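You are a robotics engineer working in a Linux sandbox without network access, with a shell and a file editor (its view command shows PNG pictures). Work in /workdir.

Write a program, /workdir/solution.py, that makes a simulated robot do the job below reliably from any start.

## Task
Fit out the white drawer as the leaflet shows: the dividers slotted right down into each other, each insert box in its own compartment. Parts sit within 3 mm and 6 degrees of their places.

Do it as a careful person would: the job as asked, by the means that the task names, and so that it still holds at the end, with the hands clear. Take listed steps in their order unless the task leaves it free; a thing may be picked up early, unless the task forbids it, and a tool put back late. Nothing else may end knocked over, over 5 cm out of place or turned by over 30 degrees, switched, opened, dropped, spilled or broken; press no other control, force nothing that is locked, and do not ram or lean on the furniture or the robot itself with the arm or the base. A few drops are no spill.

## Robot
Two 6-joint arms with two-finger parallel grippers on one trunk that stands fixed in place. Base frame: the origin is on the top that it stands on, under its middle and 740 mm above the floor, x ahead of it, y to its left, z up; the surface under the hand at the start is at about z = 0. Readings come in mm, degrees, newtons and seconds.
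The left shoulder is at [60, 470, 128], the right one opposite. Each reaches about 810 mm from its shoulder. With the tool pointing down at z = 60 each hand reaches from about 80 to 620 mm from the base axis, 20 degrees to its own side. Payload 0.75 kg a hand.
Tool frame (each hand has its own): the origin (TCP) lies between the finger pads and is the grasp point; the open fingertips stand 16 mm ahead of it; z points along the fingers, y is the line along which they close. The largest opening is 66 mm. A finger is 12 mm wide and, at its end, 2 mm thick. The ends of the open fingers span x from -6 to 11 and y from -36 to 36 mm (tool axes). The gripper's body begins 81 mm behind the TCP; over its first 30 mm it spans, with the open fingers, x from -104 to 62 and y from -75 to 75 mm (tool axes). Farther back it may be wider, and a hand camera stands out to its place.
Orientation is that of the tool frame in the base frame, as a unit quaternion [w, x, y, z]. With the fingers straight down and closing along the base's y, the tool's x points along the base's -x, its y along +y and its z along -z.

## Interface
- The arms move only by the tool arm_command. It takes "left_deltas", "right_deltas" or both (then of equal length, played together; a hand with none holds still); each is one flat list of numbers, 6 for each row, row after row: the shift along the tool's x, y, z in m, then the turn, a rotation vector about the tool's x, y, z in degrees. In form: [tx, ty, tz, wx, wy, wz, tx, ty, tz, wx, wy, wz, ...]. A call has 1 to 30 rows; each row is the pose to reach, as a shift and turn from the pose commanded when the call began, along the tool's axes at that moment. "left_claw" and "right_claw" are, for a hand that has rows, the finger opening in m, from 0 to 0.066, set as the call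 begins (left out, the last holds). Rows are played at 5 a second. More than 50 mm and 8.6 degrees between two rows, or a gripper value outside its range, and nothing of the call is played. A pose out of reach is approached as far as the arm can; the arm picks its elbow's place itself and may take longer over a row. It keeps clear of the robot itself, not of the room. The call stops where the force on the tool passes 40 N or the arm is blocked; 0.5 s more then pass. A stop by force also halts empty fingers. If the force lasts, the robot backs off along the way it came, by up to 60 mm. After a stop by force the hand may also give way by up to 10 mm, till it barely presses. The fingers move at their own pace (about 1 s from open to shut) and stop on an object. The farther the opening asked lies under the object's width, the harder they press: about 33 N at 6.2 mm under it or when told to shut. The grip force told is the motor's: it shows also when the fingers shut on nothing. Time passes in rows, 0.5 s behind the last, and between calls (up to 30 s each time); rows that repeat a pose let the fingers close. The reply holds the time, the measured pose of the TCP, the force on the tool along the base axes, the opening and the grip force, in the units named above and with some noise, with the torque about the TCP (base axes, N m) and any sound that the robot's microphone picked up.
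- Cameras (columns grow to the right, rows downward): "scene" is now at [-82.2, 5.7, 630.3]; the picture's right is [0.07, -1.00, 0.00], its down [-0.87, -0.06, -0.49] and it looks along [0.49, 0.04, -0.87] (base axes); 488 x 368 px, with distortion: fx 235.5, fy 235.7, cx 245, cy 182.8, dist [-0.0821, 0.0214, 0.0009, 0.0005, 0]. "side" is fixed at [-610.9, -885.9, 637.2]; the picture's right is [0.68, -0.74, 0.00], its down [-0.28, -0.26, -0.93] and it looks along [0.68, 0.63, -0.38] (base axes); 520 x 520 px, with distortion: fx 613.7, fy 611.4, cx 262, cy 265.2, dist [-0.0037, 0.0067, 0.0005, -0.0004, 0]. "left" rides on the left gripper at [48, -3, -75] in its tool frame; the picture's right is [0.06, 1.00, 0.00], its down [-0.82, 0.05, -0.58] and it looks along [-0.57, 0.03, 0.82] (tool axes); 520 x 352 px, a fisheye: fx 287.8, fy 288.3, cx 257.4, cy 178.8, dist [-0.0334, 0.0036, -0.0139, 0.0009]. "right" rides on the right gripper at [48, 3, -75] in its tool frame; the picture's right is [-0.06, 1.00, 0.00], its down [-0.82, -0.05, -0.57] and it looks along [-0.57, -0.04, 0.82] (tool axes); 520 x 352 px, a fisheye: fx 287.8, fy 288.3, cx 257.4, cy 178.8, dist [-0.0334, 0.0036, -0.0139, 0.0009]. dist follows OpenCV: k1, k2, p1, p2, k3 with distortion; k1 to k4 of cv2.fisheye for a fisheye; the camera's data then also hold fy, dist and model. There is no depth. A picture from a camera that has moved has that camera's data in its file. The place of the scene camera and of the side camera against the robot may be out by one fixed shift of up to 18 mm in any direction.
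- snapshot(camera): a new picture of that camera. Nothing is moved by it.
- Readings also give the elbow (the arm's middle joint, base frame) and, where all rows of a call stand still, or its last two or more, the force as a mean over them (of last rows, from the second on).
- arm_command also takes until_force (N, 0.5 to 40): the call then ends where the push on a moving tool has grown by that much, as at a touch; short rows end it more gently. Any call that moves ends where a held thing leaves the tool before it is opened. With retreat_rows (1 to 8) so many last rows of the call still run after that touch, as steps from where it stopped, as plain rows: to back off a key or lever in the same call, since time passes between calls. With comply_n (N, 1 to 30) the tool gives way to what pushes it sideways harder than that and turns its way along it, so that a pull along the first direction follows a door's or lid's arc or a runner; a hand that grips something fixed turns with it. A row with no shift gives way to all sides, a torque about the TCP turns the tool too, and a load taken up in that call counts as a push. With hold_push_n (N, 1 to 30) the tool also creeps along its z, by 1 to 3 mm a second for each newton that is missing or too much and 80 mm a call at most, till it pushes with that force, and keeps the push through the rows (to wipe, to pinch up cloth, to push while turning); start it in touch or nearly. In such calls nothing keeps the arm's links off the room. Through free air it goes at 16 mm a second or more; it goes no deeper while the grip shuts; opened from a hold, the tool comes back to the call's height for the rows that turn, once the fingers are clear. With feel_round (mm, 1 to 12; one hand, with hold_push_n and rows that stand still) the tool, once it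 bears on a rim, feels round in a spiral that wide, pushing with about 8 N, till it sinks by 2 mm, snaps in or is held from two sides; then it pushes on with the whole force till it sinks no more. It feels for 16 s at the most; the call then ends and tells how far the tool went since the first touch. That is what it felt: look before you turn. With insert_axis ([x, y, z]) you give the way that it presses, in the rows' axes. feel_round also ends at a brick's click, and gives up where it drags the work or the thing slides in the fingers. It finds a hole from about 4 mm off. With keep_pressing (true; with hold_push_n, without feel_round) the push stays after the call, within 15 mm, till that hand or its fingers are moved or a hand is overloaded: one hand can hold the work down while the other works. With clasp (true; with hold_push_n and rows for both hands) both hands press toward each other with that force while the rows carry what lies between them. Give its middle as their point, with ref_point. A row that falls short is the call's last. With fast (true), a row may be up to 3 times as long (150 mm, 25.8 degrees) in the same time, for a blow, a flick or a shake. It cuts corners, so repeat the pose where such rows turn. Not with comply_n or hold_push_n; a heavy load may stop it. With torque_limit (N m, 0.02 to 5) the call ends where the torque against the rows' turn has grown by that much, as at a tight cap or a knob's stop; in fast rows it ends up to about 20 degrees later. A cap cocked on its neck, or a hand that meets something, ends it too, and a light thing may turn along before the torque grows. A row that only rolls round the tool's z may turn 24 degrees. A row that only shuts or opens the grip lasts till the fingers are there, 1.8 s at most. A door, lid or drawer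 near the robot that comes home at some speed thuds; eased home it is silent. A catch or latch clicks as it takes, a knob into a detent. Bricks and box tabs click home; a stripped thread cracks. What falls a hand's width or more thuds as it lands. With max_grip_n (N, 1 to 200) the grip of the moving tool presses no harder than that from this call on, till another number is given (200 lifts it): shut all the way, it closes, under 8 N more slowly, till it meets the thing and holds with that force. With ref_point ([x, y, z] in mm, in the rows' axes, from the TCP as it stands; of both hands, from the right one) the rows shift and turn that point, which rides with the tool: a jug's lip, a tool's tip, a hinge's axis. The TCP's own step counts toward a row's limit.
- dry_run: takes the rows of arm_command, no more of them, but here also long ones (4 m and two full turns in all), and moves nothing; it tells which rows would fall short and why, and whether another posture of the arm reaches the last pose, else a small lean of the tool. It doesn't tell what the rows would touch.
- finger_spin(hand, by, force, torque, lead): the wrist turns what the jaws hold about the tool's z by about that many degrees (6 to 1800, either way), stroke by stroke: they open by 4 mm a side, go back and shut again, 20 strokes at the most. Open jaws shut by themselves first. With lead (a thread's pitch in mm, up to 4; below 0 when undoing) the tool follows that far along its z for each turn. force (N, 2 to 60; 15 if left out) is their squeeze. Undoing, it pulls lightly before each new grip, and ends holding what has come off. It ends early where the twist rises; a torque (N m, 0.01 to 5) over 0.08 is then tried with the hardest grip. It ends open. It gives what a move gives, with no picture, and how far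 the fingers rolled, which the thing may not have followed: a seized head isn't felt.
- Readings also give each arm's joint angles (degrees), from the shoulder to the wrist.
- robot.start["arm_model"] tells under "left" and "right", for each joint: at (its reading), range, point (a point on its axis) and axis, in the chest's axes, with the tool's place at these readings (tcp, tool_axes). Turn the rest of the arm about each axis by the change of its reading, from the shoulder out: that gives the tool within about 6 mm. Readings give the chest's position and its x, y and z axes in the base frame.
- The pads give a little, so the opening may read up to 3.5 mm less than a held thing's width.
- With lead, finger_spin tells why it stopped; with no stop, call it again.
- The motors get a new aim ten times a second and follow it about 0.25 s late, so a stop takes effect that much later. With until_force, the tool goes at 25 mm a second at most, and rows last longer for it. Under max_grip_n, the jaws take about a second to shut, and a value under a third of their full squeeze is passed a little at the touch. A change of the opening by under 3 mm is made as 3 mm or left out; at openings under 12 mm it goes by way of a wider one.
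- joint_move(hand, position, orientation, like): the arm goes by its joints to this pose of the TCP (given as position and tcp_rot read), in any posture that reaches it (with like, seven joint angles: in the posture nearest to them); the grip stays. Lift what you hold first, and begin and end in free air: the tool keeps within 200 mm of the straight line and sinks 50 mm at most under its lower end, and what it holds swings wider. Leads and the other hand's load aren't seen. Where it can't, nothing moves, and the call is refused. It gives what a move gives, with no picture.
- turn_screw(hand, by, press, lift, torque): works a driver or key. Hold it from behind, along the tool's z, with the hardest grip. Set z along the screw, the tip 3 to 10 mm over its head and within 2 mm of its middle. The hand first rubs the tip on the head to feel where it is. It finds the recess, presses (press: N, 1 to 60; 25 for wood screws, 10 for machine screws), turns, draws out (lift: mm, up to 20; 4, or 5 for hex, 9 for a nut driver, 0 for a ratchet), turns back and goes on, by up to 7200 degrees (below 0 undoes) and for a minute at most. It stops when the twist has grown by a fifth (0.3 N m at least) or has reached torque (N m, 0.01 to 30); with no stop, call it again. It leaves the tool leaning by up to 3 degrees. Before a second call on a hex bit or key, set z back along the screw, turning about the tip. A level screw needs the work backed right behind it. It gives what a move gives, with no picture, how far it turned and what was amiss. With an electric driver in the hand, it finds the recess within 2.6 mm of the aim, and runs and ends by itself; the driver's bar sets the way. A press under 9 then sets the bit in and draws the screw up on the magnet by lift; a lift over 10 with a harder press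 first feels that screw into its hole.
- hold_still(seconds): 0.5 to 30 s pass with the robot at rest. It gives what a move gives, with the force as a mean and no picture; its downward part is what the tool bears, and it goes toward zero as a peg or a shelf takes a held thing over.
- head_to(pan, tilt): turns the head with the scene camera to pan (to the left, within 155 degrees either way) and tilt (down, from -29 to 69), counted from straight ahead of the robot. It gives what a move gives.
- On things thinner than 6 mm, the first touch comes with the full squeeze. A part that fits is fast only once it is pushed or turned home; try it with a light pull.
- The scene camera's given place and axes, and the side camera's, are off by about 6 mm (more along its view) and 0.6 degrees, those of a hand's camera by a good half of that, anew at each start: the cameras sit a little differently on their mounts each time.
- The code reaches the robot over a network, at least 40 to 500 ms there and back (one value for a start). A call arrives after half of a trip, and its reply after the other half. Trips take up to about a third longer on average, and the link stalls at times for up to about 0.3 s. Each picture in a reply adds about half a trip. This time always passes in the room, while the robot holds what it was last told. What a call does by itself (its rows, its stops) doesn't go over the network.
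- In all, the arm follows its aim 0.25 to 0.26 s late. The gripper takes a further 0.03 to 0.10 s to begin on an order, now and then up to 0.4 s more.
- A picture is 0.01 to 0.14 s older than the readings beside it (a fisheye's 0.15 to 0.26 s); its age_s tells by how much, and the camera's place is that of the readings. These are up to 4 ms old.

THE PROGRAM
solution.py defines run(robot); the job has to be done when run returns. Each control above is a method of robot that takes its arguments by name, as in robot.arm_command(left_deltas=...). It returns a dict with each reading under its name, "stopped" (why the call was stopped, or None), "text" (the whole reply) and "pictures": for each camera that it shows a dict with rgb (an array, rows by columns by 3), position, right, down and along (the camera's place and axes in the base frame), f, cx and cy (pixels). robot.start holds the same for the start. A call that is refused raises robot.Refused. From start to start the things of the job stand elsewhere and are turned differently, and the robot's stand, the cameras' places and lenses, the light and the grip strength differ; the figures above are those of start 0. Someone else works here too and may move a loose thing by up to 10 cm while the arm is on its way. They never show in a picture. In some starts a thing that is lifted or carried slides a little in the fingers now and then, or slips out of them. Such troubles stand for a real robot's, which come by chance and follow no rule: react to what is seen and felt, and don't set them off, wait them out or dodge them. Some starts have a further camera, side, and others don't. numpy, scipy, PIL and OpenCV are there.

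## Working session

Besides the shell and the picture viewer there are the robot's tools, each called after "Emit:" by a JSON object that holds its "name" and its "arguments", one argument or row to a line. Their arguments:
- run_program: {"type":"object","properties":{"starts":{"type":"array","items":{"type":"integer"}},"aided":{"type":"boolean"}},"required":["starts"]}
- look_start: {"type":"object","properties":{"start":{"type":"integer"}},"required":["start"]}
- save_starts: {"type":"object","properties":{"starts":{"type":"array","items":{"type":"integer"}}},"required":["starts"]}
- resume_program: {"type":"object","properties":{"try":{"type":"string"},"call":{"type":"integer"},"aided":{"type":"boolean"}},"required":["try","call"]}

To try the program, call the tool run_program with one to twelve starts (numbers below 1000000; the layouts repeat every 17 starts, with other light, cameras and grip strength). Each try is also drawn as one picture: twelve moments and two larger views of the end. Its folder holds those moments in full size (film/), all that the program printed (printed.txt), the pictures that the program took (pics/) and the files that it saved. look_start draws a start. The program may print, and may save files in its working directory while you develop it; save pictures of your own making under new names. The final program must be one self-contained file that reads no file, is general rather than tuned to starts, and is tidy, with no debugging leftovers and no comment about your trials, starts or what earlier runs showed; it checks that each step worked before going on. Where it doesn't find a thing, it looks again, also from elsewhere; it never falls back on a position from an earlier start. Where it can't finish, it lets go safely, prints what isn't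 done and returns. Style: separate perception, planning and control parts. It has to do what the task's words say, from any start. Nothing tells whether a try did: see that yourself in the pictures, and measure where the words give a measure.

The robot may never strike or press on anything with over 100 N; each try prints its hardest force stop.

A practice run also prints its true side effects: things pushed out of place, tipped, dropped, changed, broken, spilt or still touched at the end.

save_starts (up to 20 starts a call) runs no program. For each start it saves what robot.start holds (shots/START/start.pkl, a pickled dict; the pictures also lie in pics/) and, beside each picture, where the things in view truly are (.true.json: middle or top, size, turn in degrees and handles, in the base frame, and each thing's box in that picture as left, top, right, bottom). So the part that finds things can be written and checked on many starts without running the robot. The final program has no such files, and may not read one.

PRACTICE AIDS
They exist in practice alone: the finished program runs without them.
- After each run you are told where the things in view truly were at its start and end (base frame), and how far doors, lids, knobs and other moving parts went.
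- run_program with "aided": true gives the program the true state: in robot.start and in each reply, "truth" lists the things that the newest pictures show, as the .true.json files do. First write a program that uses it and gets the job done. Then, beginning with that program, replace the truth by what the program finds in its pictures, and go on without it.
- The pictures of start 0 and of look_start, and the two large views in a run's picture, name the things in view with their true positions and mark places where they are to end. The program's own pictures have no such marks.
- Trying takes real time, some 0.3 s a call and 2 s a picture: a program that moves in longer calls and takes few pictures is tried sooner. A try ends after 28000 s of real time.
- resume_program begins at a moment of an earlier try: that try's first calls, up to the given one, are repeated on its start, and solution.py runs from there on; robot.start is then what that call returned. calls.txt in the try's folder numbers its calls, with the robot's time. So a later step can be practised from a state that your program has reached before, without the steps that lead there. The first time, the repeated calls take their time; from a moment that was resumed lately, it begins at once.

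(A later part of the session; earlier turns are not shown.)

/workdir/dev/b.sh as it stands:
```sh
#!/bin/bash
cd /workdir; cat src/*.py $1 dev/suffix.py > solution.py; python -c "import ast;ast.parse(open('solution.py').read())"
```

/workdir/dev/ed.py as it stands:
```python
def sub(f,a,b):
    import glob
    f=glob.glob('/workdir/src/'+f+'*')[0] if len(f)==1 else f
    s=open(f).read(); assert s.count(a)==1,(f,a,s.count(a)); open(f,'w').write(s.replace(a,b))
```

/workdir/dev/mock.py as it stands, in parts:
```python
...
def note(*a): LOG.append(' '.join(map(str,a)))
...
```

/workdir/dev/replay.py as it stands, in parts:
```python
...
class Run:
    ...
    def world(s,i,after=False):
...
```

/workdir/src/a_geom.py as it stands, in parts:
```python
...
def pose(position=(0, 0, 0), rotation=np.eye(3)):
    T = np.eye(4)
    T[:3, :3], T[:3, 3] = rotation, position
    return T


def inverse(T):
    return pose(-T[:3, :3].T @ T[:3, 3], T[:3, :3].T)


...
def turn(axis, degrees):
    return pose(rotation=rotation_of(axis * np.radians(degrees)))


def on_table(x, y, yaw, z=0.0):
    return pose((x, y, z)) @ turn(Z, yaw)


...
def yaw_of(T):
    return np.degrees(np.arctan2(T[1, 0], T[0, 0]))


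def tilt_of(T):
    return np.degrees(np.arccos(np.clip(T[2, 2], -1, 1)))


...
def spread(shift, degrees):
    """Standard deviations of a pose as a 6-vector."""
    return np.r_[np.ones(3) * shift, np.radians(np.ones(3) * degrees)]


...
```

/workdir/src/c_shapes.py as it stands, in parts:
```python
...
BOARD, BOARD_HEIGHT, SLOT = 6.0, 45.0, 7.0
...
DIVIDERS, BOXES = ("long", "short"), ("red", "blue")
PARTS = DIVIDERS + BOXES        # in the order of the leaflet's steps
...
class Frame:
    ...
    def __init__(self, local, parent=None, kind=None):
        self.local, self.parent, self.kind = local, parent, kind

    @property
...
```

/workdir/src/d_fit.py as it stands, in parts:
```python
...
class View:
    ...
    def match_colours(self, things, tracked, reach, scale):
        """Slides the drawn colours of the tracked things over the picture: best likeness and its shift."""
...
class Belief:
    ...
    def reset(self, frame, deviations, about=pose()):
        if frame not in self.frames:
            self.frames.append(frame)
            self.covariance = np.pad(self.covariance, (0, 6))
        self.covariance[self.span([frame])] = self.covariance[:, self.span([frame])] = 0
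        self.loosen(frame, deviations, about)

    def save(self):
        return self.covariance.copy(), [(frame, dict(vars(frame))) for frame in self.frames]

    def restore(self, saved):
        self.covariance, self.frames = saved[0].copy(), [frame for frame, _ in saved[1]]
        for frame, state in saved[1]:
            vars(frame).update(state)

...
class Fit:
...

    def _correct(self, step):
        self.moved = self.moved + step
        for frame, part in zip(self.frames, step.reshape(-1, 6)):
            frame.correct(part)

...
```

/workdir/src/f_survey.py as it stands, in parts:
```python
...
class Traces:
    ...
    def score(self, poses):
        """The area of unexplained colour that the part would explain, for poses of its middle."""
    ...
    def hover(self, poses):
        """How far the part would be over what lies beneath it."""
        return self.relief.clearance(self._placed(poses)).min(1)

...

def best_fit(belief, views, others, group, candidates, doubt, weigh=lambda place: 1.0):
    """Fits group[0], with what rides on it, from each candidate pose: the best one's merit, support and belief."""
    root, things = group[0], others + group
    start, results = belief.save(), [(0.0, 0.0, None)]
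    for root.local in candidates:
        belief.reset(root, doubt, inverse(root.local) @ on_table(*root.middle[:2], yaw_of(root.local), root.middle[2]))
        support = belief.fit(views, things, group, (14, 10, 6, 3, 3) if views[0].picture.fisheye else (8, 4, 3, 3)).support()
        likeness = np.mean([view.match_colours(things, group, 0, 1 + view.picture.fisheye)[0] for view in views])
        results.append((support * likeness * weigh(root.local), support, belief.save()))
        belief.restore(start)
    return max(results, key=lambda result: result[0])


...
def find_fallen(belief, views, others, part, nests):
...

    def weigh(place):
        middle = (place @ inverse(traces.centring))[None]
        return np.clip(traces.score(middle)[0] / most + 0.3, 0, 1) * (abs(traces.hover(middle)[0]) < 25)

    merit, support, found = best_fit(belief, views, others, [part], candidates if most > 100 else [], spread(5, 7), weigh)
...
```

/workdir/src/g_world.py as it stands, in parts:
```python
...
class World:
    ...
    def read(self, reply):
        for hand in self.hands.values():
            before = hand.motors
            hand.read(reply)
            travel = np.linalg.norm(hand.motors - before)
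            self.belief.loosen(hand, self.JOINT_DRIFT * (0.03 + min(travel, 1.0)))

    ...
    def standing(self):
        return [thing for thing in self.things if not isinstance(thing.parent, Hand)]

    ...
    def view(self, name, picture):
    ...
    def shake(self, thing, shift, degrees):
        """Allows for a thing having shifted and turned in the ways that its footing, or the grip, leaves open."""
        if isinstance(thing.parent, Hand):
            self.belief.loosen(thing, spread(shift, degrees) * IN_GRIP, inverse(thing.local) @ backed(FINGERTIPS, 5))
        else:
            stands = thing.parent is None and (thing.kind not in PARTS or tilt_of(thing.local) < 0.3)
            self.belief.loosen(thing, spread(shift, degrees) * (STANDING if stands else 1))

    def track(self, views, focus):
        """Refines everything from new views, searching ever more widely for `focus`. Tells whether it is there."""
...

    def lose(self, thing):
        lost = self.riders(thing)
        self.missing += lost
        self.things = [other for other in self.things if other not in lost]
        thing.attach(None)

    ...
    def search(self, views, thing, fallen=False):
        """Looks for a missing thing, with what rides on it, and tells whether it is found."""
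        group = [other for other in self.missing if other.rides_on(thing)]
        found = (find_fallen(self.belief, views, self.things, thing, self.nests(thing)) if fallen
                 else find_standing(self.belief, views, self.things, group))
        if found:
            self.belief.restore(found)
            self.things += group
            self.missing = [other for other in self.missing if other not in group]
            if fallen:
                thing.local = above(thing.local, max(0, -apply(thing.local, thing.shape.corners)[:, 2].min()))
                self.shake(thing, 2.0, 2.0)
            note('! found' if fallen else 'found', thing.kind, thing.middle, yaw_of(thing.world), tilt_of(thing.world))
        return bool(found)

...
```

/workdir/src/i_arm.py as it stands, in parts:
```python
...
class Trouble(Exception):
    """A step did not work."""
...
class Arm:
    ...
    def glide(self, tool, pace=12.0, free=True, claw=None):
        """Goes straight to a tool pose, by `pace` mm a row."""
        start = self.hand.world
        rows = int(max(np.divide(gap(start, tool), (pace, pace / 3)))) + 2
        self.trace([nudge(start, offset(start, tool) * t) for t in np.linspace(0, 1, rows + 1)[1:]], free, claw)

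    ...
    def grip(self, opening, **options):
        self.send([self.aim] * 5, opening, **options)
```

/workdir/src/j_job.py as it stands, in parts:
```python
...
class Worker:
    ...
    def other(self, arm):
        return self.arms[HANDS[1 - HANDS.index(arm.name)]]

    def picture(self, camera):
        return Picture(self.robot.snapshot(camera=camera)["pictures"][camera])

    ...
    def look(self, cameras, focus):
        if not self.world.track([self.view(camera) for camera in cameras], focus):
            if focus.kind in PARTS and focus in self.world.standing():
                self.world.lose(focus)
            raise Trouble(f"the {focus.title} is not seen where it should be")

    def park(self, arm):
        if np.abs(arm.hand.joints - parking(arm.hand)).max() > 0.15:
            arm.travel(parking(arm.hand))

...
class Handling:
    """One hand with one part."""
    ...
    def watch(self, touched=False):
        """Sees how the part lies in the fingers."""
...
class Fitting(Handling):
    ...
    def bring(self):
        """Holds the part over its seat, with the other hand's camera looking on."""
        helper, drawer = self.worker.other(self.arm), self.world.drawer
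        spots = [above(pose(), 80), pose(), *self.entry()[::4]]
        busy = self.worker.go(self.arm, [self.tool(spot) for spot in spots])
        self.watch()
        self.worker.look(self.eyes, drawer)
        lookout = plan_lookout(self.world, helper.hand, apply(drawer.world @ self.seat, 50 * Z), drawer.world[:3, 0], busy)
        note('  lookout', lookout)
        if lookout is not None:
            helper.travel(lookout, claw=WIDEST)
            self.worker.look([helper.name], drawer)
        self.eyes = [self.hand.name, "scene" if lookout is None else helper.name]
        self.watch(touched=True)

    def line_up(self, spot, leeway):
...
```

```bash
cd /workdir && python - <<'EOF'
exec(open('dev/ed.py').read())
sub('d','''    def _correct(self, step):''','''    def evidence(self):
        """What the edges found say for the fit, less what those not found say against it."""
        return float(self.trust @ (3.0 * self.matched - 2))

    def _correct(self, step):''')
sub('f','''weigh=lambda place: 1.0):
    """Fits group[0], with what rides on it, from each candidate pose: the best one's merit, support and belief."""
    root, things = group[0], others + group
    start, results = belief.save(), [(0.0, 0.0, None)]
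    for root.local in candidates:
        belief.reset(root, doubt, inverse(root.local) @ on_table(*root.middle[:2], yaw_of(root.local), root.middle[2]))
        support = belief.fit(views, things, group, (14, 10, 6, 3, 3) if views[0].picture.fisheye else (8, 4, 3, 3)).support()
        likeness = np.mean([view.match_colours(things, group, 0, 1 + view.picture.fisheye)[0] for view in views])
        results.append((support * likeness * weigh(root.local), support, belief.save()))
        belief.restore(start)
    return max(results, key=lambda result: result[0])
''','''weigh=lambda fit: 1.0):
    """Fits group[0], with what rides on it, from each candidate pose: the best one's merit, support and belief."""
    root, things = group[0], others + group
    start, results = belief.save(), [(0.0, 0.0, 0.0, None)]
    for candidate in candidates:
        root.local = candidate
        belief.reset(root, doubt, inverse(candidate) @ on_table(*root.middle[:2], yaw_of(candidate), root.middle[2]))
        fit = belief.fit(views, things, group, (14, 10, 6, 3, 3) if views[0].picture.fisheye else (8, 4, 3, 3))
        merit = fit.support() * np.mean([view.match_colours(things, group, 0, 1 + view.picture.fisheye)[0] for view in views])
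        results.append((merit * weigh(fit), merit, fit.support(), belief.save()))
        belief.restore(start)
    return max(results, key=lambda result: result[0])[1:]
''')
sub('f','''    def weigh(place):
        middle = (place @ inverse(traces.centring))[None]
        return np.clip(traces.score(middle)[0] / most + 0.3, 0, 1) * (abs(traces.hover(middle)[0]) < 25)
''','''    def weigh(fit):
        middle = (part.local @ inverse(traces.centring))[None]
        rests = abs(traces.hover(middle)[0]) < 25
        return rests * np.clip(traces.score(middle)[0] / most + 0.3, 0, 1) * max(fit.evidence(), 0) ** 0.3
''')
sub('c','''        self.local, self.parent, self.kind = local, parent, kind
''','''        self.local, self.parent, self.kind, self.fallen = local, parent, kind, False
''')
sub('g','''                self.shake(thing, 2.0, 2.0)
''','''                thing.fallen = True
                self.shake(thing, 2.0, 2.0)
''')
sub('g','''            stands = thing.parent is None and (thing.kind not in PARTS or tilt_of(thing.local) < 0.3)
''','''            stands = thing.parent is None and not thing.fallen
''')
sub('g','''    def lose(self''','''    def turn_over(self, views, divider):
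        """Counts a divider as turned over if the views show its slots in the other edge, and tells whether they do."""
        start, over, evidence = self.belief.save(), pose(Z * BOARD_HEIGHT) @ turn(X, 180), []
        for way in (pose(), over):
            divider.local = divider.local @ way
            evidence.append(self.belief.fit(views, self.things, [divider], (3, 3)).evidence())
            self.belief.restore(start)
        note('  flip', *evidence)
        turned = evidence[1] > 1.1 * max(evidence[0], 10) + 4
        if turned:
            divider.local = divider.local @ over
            self.belief.reset(divider, spread(1, 1))
        return turned

    def lose(self''')
sub('j','''        if not self.world.track([self.view(camera) for camera in cameras], focus):
            if focus.kind in PARTS and focus in self.world.standing():
                self.world.lose(focus)
            raise Trouble(f"the {focus.title} is not seen where it should be")
''','''        world, views = self.world, [self.view(camera) for camera in cameras]
        if not world.track(views, focus):
            if focus.kind in PARTS and focus in world.standing():
                world.lose(focus)
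            raise Trouble(f"the {focus.title} is not seen where it should be")
        if focus.fallen and focus.kind in DIVIDERS and world.turn_over(views, focus):
            raise Trouble(f"the {focus.title} is the other way up")
''')
sub('j','''helper.name]
        self.watch(touched=True)
''','''helper.name]
        self.watch(touched=True)
        self.part.fallen = False
''')
EOF
cat > dev/x_drop.py <<'EOF'


_take=Handling.take; _X={'n':0,'done':[]}
def _tk(self):
    src=self.part.parent; _take(self)
    rng=_X.setdefault('rng',np.random.default_rng(int(abs(self.worker.robot.start['left_position'][0])*10)+_SEED))
    if isinstance(src,Hand) or self.part in _X['done']: return
    _X['done'].append(self.part)
    if _X['n']>=_MAXN: raise RuntimeError('enough')
    if rng.random()>_P[self.part.kind]: return
    _X['n']+=1; f=rng.choice(_F)*rng.uniform(.7,1.1)
    if f:
        self.worker.park(self.worker.other(self.arm))
        self.arm.glide(pose((self.world.drawer.middle-self.part.middle)*(f,f,0))@self.hand.world)
    note('! DROP',f); self.arm.grip(self.hand.opening+6); raise Trouble('test drop')
Handling.take=_tk
_SEED=0; _MAXN=3; _P=dict(long=.5,short=.5,red=.8,blue=1); _F=[0,.03,.08,.5,1]
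EOF
python dev/mock.py 11 && dev/b.sh dev/x_drop.py
```

```text
The drawer is fitted out.
11 t 496 calls 154 real 9 lookouts +++++++++
```

Emit:
{"name": "run_program", "arguments": {
  "starts": [15,22,34,35,36,40,41,42],
  "aided": true
}}

```text
start 15: the program ran to its end; ended at 809 s after 324 calls; force stops 0; side effects: none; picture: runs/013_start15/film.png
truly, at the start (base frame, mm): white drawer middle [330.0, -37.0, 31.0], turned 88.0 degrees; long divider middle [201.0, 257.0, 29.0], turned -72.0 degrees; long divider middle [258.0, 276.0, 29.0], turned -72.0 degrees; short divider middle [89.0, -269.0, 29.0], turned -96.0 degrees; short divider middle [138.0, -274.0, 29.0], turned -96.0 degrees; short divider middle [188.0, -279.0, 29.0], turned -96.0 degrees; red insert box middle [481.0, 274.0, 30.0], turned -86.0 degrees; red insert box middle [350.0, -227.0, 30.0], turned -86.0 degrees; blue insert box middle [430.0, -266.0, 30.0], turned 82.0 degrees; blue insert box middle [344.0, 138.0, 30.0], turned -76.0 degrees; short slotted holder middle [229.0, 267.0, 11.0], turned -72.0 degrees; leaflet middle [549.0, 0.0, 133.0], turned -90.0 degrees; wide slotted holder middle [138.0, -274.0, 11.0], turned -96.0 degrees
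truly, at the end (base frame, mm): white drawer middle [330.0, -37.0, 31.0], turned 88.0 degrees; long divider middle [350.0, -37.0, 32.0], turned -92.0 degrees; long divider middle [296.0, -35.0, 32.0], turned -92.0 degrees; short divider middle [323.0, -36.0, 32.0], turned 178.0 degrees; short divider middle [321.0, -90.0, 32.0], turned 178.0 degrees; short divider middle [187.0, -281.0, 29.0], turned -96.0 degrees; red insert box middle [481.0, 274.0, 30.0], turned -86.0 degrees; red insert box middle [350.0, -227.0, 30.0], turned -86.0 degrees; blue insert box middle [430.0, -266.0, 30.0], turned 82.0 degrees; blue insert box middle [344.0, 138.0, 30.0], turned -76.0 degrees; short slotted holder middle [229.0, 267.0, 11.0], turned -72.0 degrees; wide slotted holder middle [138.0, -274.0, 11.0], turned -96.0 degrees
Trouble: test drop
Trouble: the short divider is the other way up
Trouble: there is no way to take a short divider to its place
Trouble: the short divider is the other way up
Trouble: there is no way to take a short divider to its place
Trouble: the short divider is the other way up
Trouble: there is no way to take a short divider to its place
Trouble: the short divider is the other way up
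Trouble: there is no way to take a short divider to its place
Trouble: the short divider is the other way up
Trouble: there is no way to take a short divider to its place
Not done: 1 x short divider, 2 x red insert box, 2 x blue insert box

start 22: the program ran to its end; ended at 1321 s after 589 calls; force stops 0; side effects: dr long0 is still touched; dr drawer is still touched; picture: runs/013_start22/film.png
truly, at the start (base frame, mm): white drawer middle [289.0, 15.0, 31.0], turned -88.0 degrees; long divider middle [212.0, 301.0, 29.0], turned -121.0 degrees; long divider middle [263.0, 270.0, 29.0], turned -121.0 degrees; short divider middle [133.0, -272.0, 29.0], turned -64.0 degrees; short divider middle [178.0, -250.0, 29.0], turned -64.0 degrees; short divider middle [223.0, -228.0, 29.0], turned -64.0 degrees; red insert box middle [374.0, 299.0, 30.0], turned 41.0 degrees; red insert box middle [405.0, -242.0, 30.0], turned -122.0 degrees; blue insert box middle [399.0, -395.0, 30.0], turned -73.0 degrees; blue insert box middle [531.0, 313.0, 30.0], turned -164.0 degrees; wide slotted holder middle [178.0, -250.0, 11.0], turned -64.0 degrees; short slotted holder middle [237.0, 285.0, 11.0], turned -121.0 degrees; leaflet middle [588.0, -7.0, 133.0], turned -92.0 degrees
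truly, at the end (base frame, mm): white drawer middle [330.0, -56.0, 31.0], turned -90.0 degrees; long divider middle [365.0, -56.0, 37.0], turned 90.0 degrees; long divider middle [331.0, -55.0, 12.0], turned -119.0 degrees; short divider middle [133.0, -272.0, 29.0], turned -64.0 degrees; short divider middle [178.0, -250.0, 29.0], turned -64.0 degrees; short divider middle [223.0, -228.0, 29.0], turned -64.0 degrees; red insert box middle [374.0, 299.0, 30.0], turned 41.0 degrees; red insert box middle [405.0, -242.0, 30.0], turned -122.0 degrees; blue insert box middle [399.0, -395.0, 30.0], turned -73.0 degrees; blue insert box middle [531.0, 313.0, 30.0], turned -164.0 degrees; leaflet middle [588.0, -7.0, 133.0], turned -92.0 degrees; wide slotted holder middle [178.0, -250.0, 11.0], turned -64.0 degrees; short slotted holder middle [236.0, 286.0, 11.0], turned -121.0 degrees
Trouble: test drop
Trouble: the long divider does not go in
Trouble: the long divider does not go in
Trouble: the long divider does not go in
lution.py", line 1661, in view
    return self.world.view(camera, self.picture(camera))
                                   ~~~~~~~~~~~~^^^^^^^^
  File "solution.py", line 1658, in picture
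    return Picture(self.robot.snapshot(camera=camera)["pictures"][camera])
                   ~~~~~~~~~~~~~~~~~~~^^^^^^^^^^^^^^^
  File "solution.py", line 2119, in f
    if _tm.time()-_N.setdefault('t0',_tm.time())>_N.get('limit',1800): raise RuntimeError('dev time limit')
                                                                       ^^^^^^^^^^^^^^^^^^^^^^^^^^^^^^^^^^^^
RuntimeError: dev time limit

start 34: the program ran to its end; ended at 942 s after 384 calls; force stops 0; side effects: none; picture: runs/013_start34/film.png
truly, at the start (base frame, mm): white drawer middle [232.0, 21.0, 31.0], turned -96.0 degrees; long divider middle [242.0, 324.0, 29.0], turned -66.0 degrees; long divider middle [296.0, 348.0, 29.0], turned -66.0 degrees; short divider middle [154.0, -259.0, 29.0], turned -75.0 degrees; short divider middle [202.0, -246.0, 29.0], turned -75.0 degrees; short divider middle [251.0, -233.0, 29.0], turned -75.0 degrees; red insert box middle [451.0, 290.0, 30.0], turned 143.0 degrees; red insert box middle [340.0, -191.0, 30.0], turned -115.0 degrees; blue insert box middle [516.0, -387.0, 30.0], turned 123.0 degrees; blue insert box middle [394.0, 210.0, 30.0], turned 0.0 degrees; leaflet middle [549.0, 0.0, 133.0], turned -90.0 degrees; short slotted holder middle [269.0, 336.0, 11.0], turned -66.0 degrees; wide slotted holder middle [202.0, -246.0, 11.0], turned -75.0 degrees
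truly, at the end (base frame, mm): white drawer middle [232.0, 21.0, 31.0], turned -96.0 degrees; long divider middle [267.0, 18.0, 32.0], turned -96.0 degrees; long divider middle [214.0, 23.0, 32.0], turned -96.0 degrees; short divider middle [236.0, -359.0, 3.0], turned -136.0 degrees; short divider middle [235.0, -33.0, 32.0], turned 174.0 degrees; short divider middle [241.0, 21.0, 32.0], turned 174.0 degrees; red insert box middle [451.0, 290.0, 30.0], turned 143.0 degrees; red insert box middle [340.0, -191.0, 30.0], turned -115.0 degrees; blue insert box middle [516.0, -387.0, 30.0], turned 123.0 degrees; blue insert box middle [394.0, 210.0, 30.0], turned 0.0 degrees; short slotted holder middle [268.0, 336.0, 11.0], turned -65.0 degrees; wide slotted holder middle [201.0, -247.0, 11.0], turned -75.0 degrees
Trouble: test drop
Trouble: the long divider is the other way up
Trouble: there is no way to take a long divider to its place
Trouble: test drop
Trouble: the short divider is not seen where it should be
Trouble: the short divider is not seen where it should be
Trouble: the short divider is not seen where it should be
Trouble: the short divider is not seen where it should be
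Trouble: the short divider is not seen where it should be
Trouble: the short divider is not seen where it should be
Trouble: the short divider is not seen where it should be
Not done: 1 x short divider, 2 x red insert box, 2 x blue insert box

start 35: the program ran to its end; ended at 1332 s after 685 calls; force stops 0; side effects: dr cross2 is still touched; picture: runs/013_start35/film.png
truly, at the start (base frame, mm): white drawer middle [291.0, -99.0, 31.0], turned -95.0 degrees; long divider middle [201.0, 162.0, 29.0], turned -58.0 degrees; long divider middle [252.0, 194.0, 29.0], turned -58.0 degrees; short divider middle [177.0, -350.0, 29.0], turned -84.0 degrees; short divider middle [227.0, -345.0, 29.0], turned -84.0 degrees; short divider middle [276.0, -339.0, 29.0], turned -84.0 degrees; red insert box middle [403.0, 313.0, 30.0], turned 133.0 degrees; red insert box middle [377.0, -285.0, 30.0], turned 49.0 degrees; blue insert box middle [488.0, -373.0, 30.0], turned 137.0 degrees; blue insert box middle [409.0, 98.0, 30.0], turned -176.0 degrees; short slotted holder middle [227.0, 178.0, 11.0], turned -58.0 degrees; wide slotted holder middle [227.0, -345.0, 11.0], turned -84.0 degrees; leaflet middle [598.0, -94.0, 133.0], turned -91.0 degrees
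truly, at the end (base frame, mm): white drawer middle [293.0, -97.0, 31.0], turned -95.0 degrees; long divider middle [274.0, -95.0, 32.0], turned -95.0 degrees; long divider middle [328.0, -99.0, 32.0], turned -95.0 degrees; short divider middle [303.0, -93.0, 12.0], turned -95.0 degrees; short divider middle [225.0, -345.0, 29.0], turned -84.0 degrees; short divider middle [296.0, -151.0, 48.0], turned 175.0 degrees; red insert box middle [403.0, 313.0, 30.0], turned 133.0 degrees; red insert box middle [377.0, -285.0, 30.0], turned 49.0 degrees; blue insert box middle [488.0, -373.0, 30.0], turned 137.0 degrees; blue insert box middle [409.0, 98.0, 30.0], turned -176.0 degrees; wide slotted holder middle [225.0, -345.0, 11.0], turned -84.0 degrees; short slotted holder middle [227.0, 178.0, 11.0], turned -59.0 degrees; leaflet middle [598.0, -94.0, 133.0], turned -91.0 degrees
Trouble: test drop
Trouble: test drop
Trouble: the short divider does not go in
Trouble: there is no way to take a short divider to its place
Trouble: the short divider is the other way up
Trouble: the short divider does not go in
Trouble: the short divider does not go in
ool) for tool in tools], free, claw)
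    ~~~~~~~~~~~^^^^^^^^^^^^^^^^^^^^^^^^^^^^^^^^^^^^^^^^^^^^^^^^^^
  File "solution.py", line 1587, in follow
    self.send(aims + aims[-1:] * 2, claw)
    ~~~~~~~~~^^^^^^^^^^^^^^^^^^^^^^^^^^^^
  File "solution.py", line 1568, in send
    reply = self.robot.arm_command(**options)
  File "solution.py", line 2119, in f
    if _tm.time()-_N.setdefault('t0',_tm.time())>_N.get('limit',1800): raise RuntimeError('dev time limit')
                                                                       ^^^^^^^^^^^^^^^^^^^^^^^^^^^^^^^^^^^^
RuntimeError: dev time limit

start 36: the program ran to its end; ended at 1000 s after 208 calls; force stops 0; side effects: none; picture: runs/013_start36/film.png
truly, at the start (base frame, mm): white drawer middle [276.0, 54.0, 31.0], turned -106.0 degrees; long divider middle [243.0, 352.0, 29.0], turned -70.0 degrees; long divider middle [299.0, 372.0, 29.0], turned -70.0 degrees; short divider middle [160.0, -178.0, 29.0], turned -124.0 degrees; short divider middle [201.0, -206.0, 29.0], turned -124.0 degrees; short divider middle [242.0, -234.0, 29.0], turned -124.0 degrees; red insert box middle [461.0, 346.0, 30.0], turned -173.0 degrees; red insert box middle [455.0, -126.0, 30.0], turned 75.0 degrees; blue insert box middle [340.0, -206.0, 30.0], turned -160.0 degrees; blue insert box middle [427.0, 252.0, 30.0], turned 157.0 degrees; wide slotted holder middle [201.0, -206.0, 11.0], turned -124.0 degrees; leaflet middle [605.0, 34.0, 133.0], turned -90.0 degrees; short slotted holder middle [271.0, 362.0, 11.0], turned -70.0 degrees
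truly, at the end (base frame, mm): white drawer middle [276.0, 54.0, 31.0], turned -106.0 degrees; long divider middle [243.0, 352.0, 29.0], turned -70.0 degrees; long divider middle [299.0, 372.0, 29.0], turned -70.0 degrees; short divider middle [160.0, -178.0, 29.0], turned -124.0 degrees; short divider middle [201.0, -206.0, 29.0], turned -124.0 degrees; short divider middle [242.0, -234.0, 29.0], turned -124.0 degrees; red insert box middle [461.0, 346.0, 30.0], turned -173.0 degrees; red insert box middle [455.0, -126.0, 30.0], turned 75.0 degrees; blue insert box middle [340.0, -206.0, 30.0], turned -160.0 degrees; blue insert box middle [427.0, 252.0, 30.0], turned 157.0 degrees; short slotted holder middle [271.0, 362.0, 11.0], turned -70.0 degrees; wide slotted holder middle [201.0, -206.0, 11.0], turned -124.0 degrees
Trouble: the drawer or the leaflet's plan is not found
Trouble: the drawer or the leaflet's plan is not found
Trouble: the drawer or the leaflet's plan is not found
Trouble: the drawer or the leaflet's plan is not found
Trouble: the drawer or the leaflet's plan is not found
Trouble: the drawer or the leaflet's plan is not found
Trouble: the drawer or the leaflet's plan is not found
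Trouble: the drawer or the leaflet's plan is not found
Trouble: the drawer or the leaflet's plan is not found
Trouble: the drawer or the leaflet's plan is not found
Trouble: the drawer or the leaflet's plan is not found
Not done: the drawer or the leaflet's plan was not found.

start 40: the program ran to its end; ended at 468 s after 196 calls; force stops 0; side effects: dr cross0 is still touched; picture: runs/013_start40/film.png
truly, at the start (base frame, mm): white drawer middle [253.0, -17.0, 31.0], turned -5.0 degrees; long divider middle [201.0, 220.0, 29.0], turned -55.0 degrees; long divider middle [250.0, 255.0, 29.0], turned -55.0 degrees; short divider middle [182.0, -257.0, 29.0], turned -117.0 degrees; short divider middle [227.0, -280.0, 29.0], turned -117.0 degrees; short divider middle [271.0, -302.0, 29.0], turned -117.0 degrees; red insert box middle [364.0, 315.0, 30.0], turned -38.0 degrees; red insert box middle [401.0, -293.0, 30.0], turned 93.0 degrees; blue insert box middle [513.0, -346.0, 30.0], turned -94.0 degrees; blue insert box middle [411.0, 215.0, 30.0], turned 97.0 degrees; wide slotted holder middle [227.0, -280.0, 11.0], turned -117.0 degrees; leaflet middle [549.0, -50.0, 133.0], turned -90.0 degrees; short slotted holder middle [225.0, 238.0, 11.0], turned -55.0 degrees
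truly, at the end (base frame, mm): white drawer middle [253.0, -17.0, 31.0], turned -5.0 degrees; long divider middle [256.0, 18.0, 32.0], turned -5.0 degrees; long divider middle [251.0, -36.0, 32.0], turned 175.0 degrees; short divider middle [183.0, -258.0, 122.0], turned -118.0 degrees; short divider middle [281.0, -68.0, 62.0], turned -119.0 degrees; short divider middle [235.0, -52.0, 63.0], turned -120.0 degrees; red insert box middle [364.0, 315.0, 30.0], turned -38.0 degrees; red insert box middle [401.0, -293.0, 30.0], turned 93.0 degrees; blue insert box middle [513.0, -346.0, 30.0], turned -94.0 degrees; blue insert box middle [411.0, 215.0, 30.0], turned 97.0 degrees; wide slotted holder middle [227.0, -280.0, 11.0], turned -118.0 degrees; short slotted holder middle [225.0, 236.0, 11.0], turned -55.0 degrees; leaflet middle [549.0, -50.0, 133.0], turned -90.0 degrees
Trouble: test drop
Trouble: test drop
Trouble: test drop
                    ~~~~^^^^^^^^
  File "solution.py", line 2022, in work
    fit_next(worker, *work_left(world)[0])
    ~~~~~~~~^^^^^^^^^^^^^^^^^^^^^^^^^^^^^^
  File "solution.py", line 2008, in fit_next
    (BoxFitting if kind in BOXES else DividerFitting)(worker, *transfer).run()
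    ~~~~~~~~~~~~~~~~~~~~~~~~~~~~~~~~~~~~~~~~~~~~~~~~~~~~~~~~~~~~~~~~~~~~~~~~^^
  File "solution.py", line 1848, in run
    self.take()
    ~~~~~~~~~^^
  File "solution.py", line 2059, in _tk
    if _X['n']>=_MAXN: raise RuntimeError('enough')
                       ^^^^^^^^^^^^^^^^^^^^^^^^^^^^
RuntimeError: enough

start 41: the program ran to its end; ended at 995 s after 448 calls; force stops 0; side effects: none; picture: runs/013_start41/film.png
truly, at the start (base frame, mm): white drawer middle [280.0, -2.0, 31.0], turned -91.0 degrees; long divider middle [243.0, 298.0, 29.0], turned -70.0 degrees; long divider middle [300.0, 319.0, 29.0], turned -70.0 degrees; short divider middle [127.0, -241.0, 29.0], turned -117.0 degrees; short divider middle [172.0, -264.0, 29.0], turned -117.0 degrees; short divider middle [216.0, -287.0, 29.0], turned -117.0 degrees; red insert box middle [464.0, 280.0, 30.0], turned -163.0 degrees; red insert box middle [398.0, -216.0, 30.0], turned -79.0 degrees; blue insert box middle [443.0, -344.0, 30.0], turned 13.0 degrees; blue insert box middle [425.0, 98.0, 30.0], turned 176.0 degrees; short slotted holder middle [272.0, 309.0, 11.0], turned -70.0 degrees; wide slotted holder middle [172.0, -264.0, 11.0], turned -117.0 degrees; leaflet middle [601.0, 7.0, 133.0], turned -91.0 degrees
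truly, at the end (base frame, mm): white drawer middle [281.0, -1.0, 31.0], turned -91.0 degrees; long divider middle [262.0, 0.0, 32.0], turned -91.0 degrees; long divider middle [316.0, -1.0, 32.0], turned -91.0 degrees; short divider middle [289.0, -54.0, 32.0], turned 179.0 degrees; short divider middle [289.0, 0.0, 32.0], turned 179.0 degrees; short divider middle [297.0, -403.0, 3.0], turned 179.0 degrees; red insert box middle [464.0, 280.0, 30.0], turned -163.0 degrees; red insert box middle [398.0, -216.0, 30.0], turned -79.0 degrees; blue insert box middle [443.0, -344.0, 30.0], turned 13.0 degrees; blue insert box middle [425.0, 98.0, 30.0], turned 176.0 degrees; short slotted holder middle [273.0, 308.0, 11.0], turned -71.0 degrees; wide slotted holder middle [171.0, -264.0, 11.0], turned -117.0 degrees
Trouble: test drop
Trouble: the fingers missed the long divider
Trouble: test drop
Trouble: the short divider is the other way up
Trouble: the short divider is the other way up
Trouble: the short divider is the other way up
Trouble: the short divider is the other way up
Trouble: the short divider is the other way up
Trouble: the short divider is the other way up
Trouble: the short divider is the other way up
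Trouble: the short divider is the other way up
Not done: 1 x short divider, 2 x red insert box, 2 x blue insert box

start 42: the program ran to its end; ended at 868 s after 376 calls; force stops 0; side effects: none; picture: runs/013_start42/film.png
truly, at the start (base frame, mm): white drawer middle [278.0, 3.0, 31.0], turned -174.0 degrees; long divider middle [241.0, 306.0, 29.0], turned -84.0 degrees; long divider middle [300.0, 312.0, 29.0], turned -84.0 degrees; short divider middle [177.0, -294.0, 29.0], turned -84.0 degrees; short divider middle [227.0, -289.0, 29.0], turned -84.0 degrees; short divider middle [277.0, -285.0, 29.0], turned -84.0 degrees; red insert box middle [560.0, 280.0, 30.0], turned -52.0 degrees; red insert box middle [398.0, -171.0, 30.0], turned -104.0 degrees; blue insert box middle [413.0, -334.0, 30.0], turned -153.0 degrees; blue insert box middle [375.0, 245.0, 30.0], turned -128.0 degrees; short slotted holder middle [270.0, 309.0, 11.0], turned -84.0 degrees; wide slotted holder middle [227.0, -289.0, 11.0], turned -84.0 degrees; leaflet middle [602.0, -12.0, 133.0], turned -89.0 degrees
truly, at the end (base frame, mm): white drawer middle [278.0, 3.0, 31.0], turned -174.0 degrees; long divider middle [277.0, 22.0, 32.0], turned 6.0 degrees; long divider middle [283.0, -32.0, 32.0], turned -174.0 degrees; short divider middle [172.0, 222.0, 23.0], turned -44.0 degrees; short divider middle [226.0, -10.0, 32.0], turned -84.0 degrees; short divider middle [277.0, -55.0, 73.0], turned -85.0 degrees; red insert box middle [560.0, 280.0, 30.0], turned -52.0 degrees; red insert box middle [398.0, -171.0, 30.0], turned -104.0 degrees; blue insert box middle [413.0, -334.0, 30.0], turned -153.0 degrees; blue insert box middle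 [376.0, 245.0, 30.0], turned -128.0 degrees; short slotted holder middle [269.0, 310.0, 11.0], turned -85.0 degrees; wide slotted holder middle [226.0, -290.0, 11.0], turned -84.0 degrees
Trouble: test drop
Trouble: test drop
Trouble: the short divider is the other way up
Trouble: test drop
Trouble: the short divider is not seen where it should be
Trouble: the short divider is not seen where it should be
Trouble: the short divider is not seen where it should be
Trouble: the short divider is not seen where it should be
Trouble: there is no way to take a short divider to its place
Trouble: the short divider is the other way up
Trouble: the short divider is the other way up
Not done: 2 x short divider, 2 x red insert box, 2 x blue insert box
```

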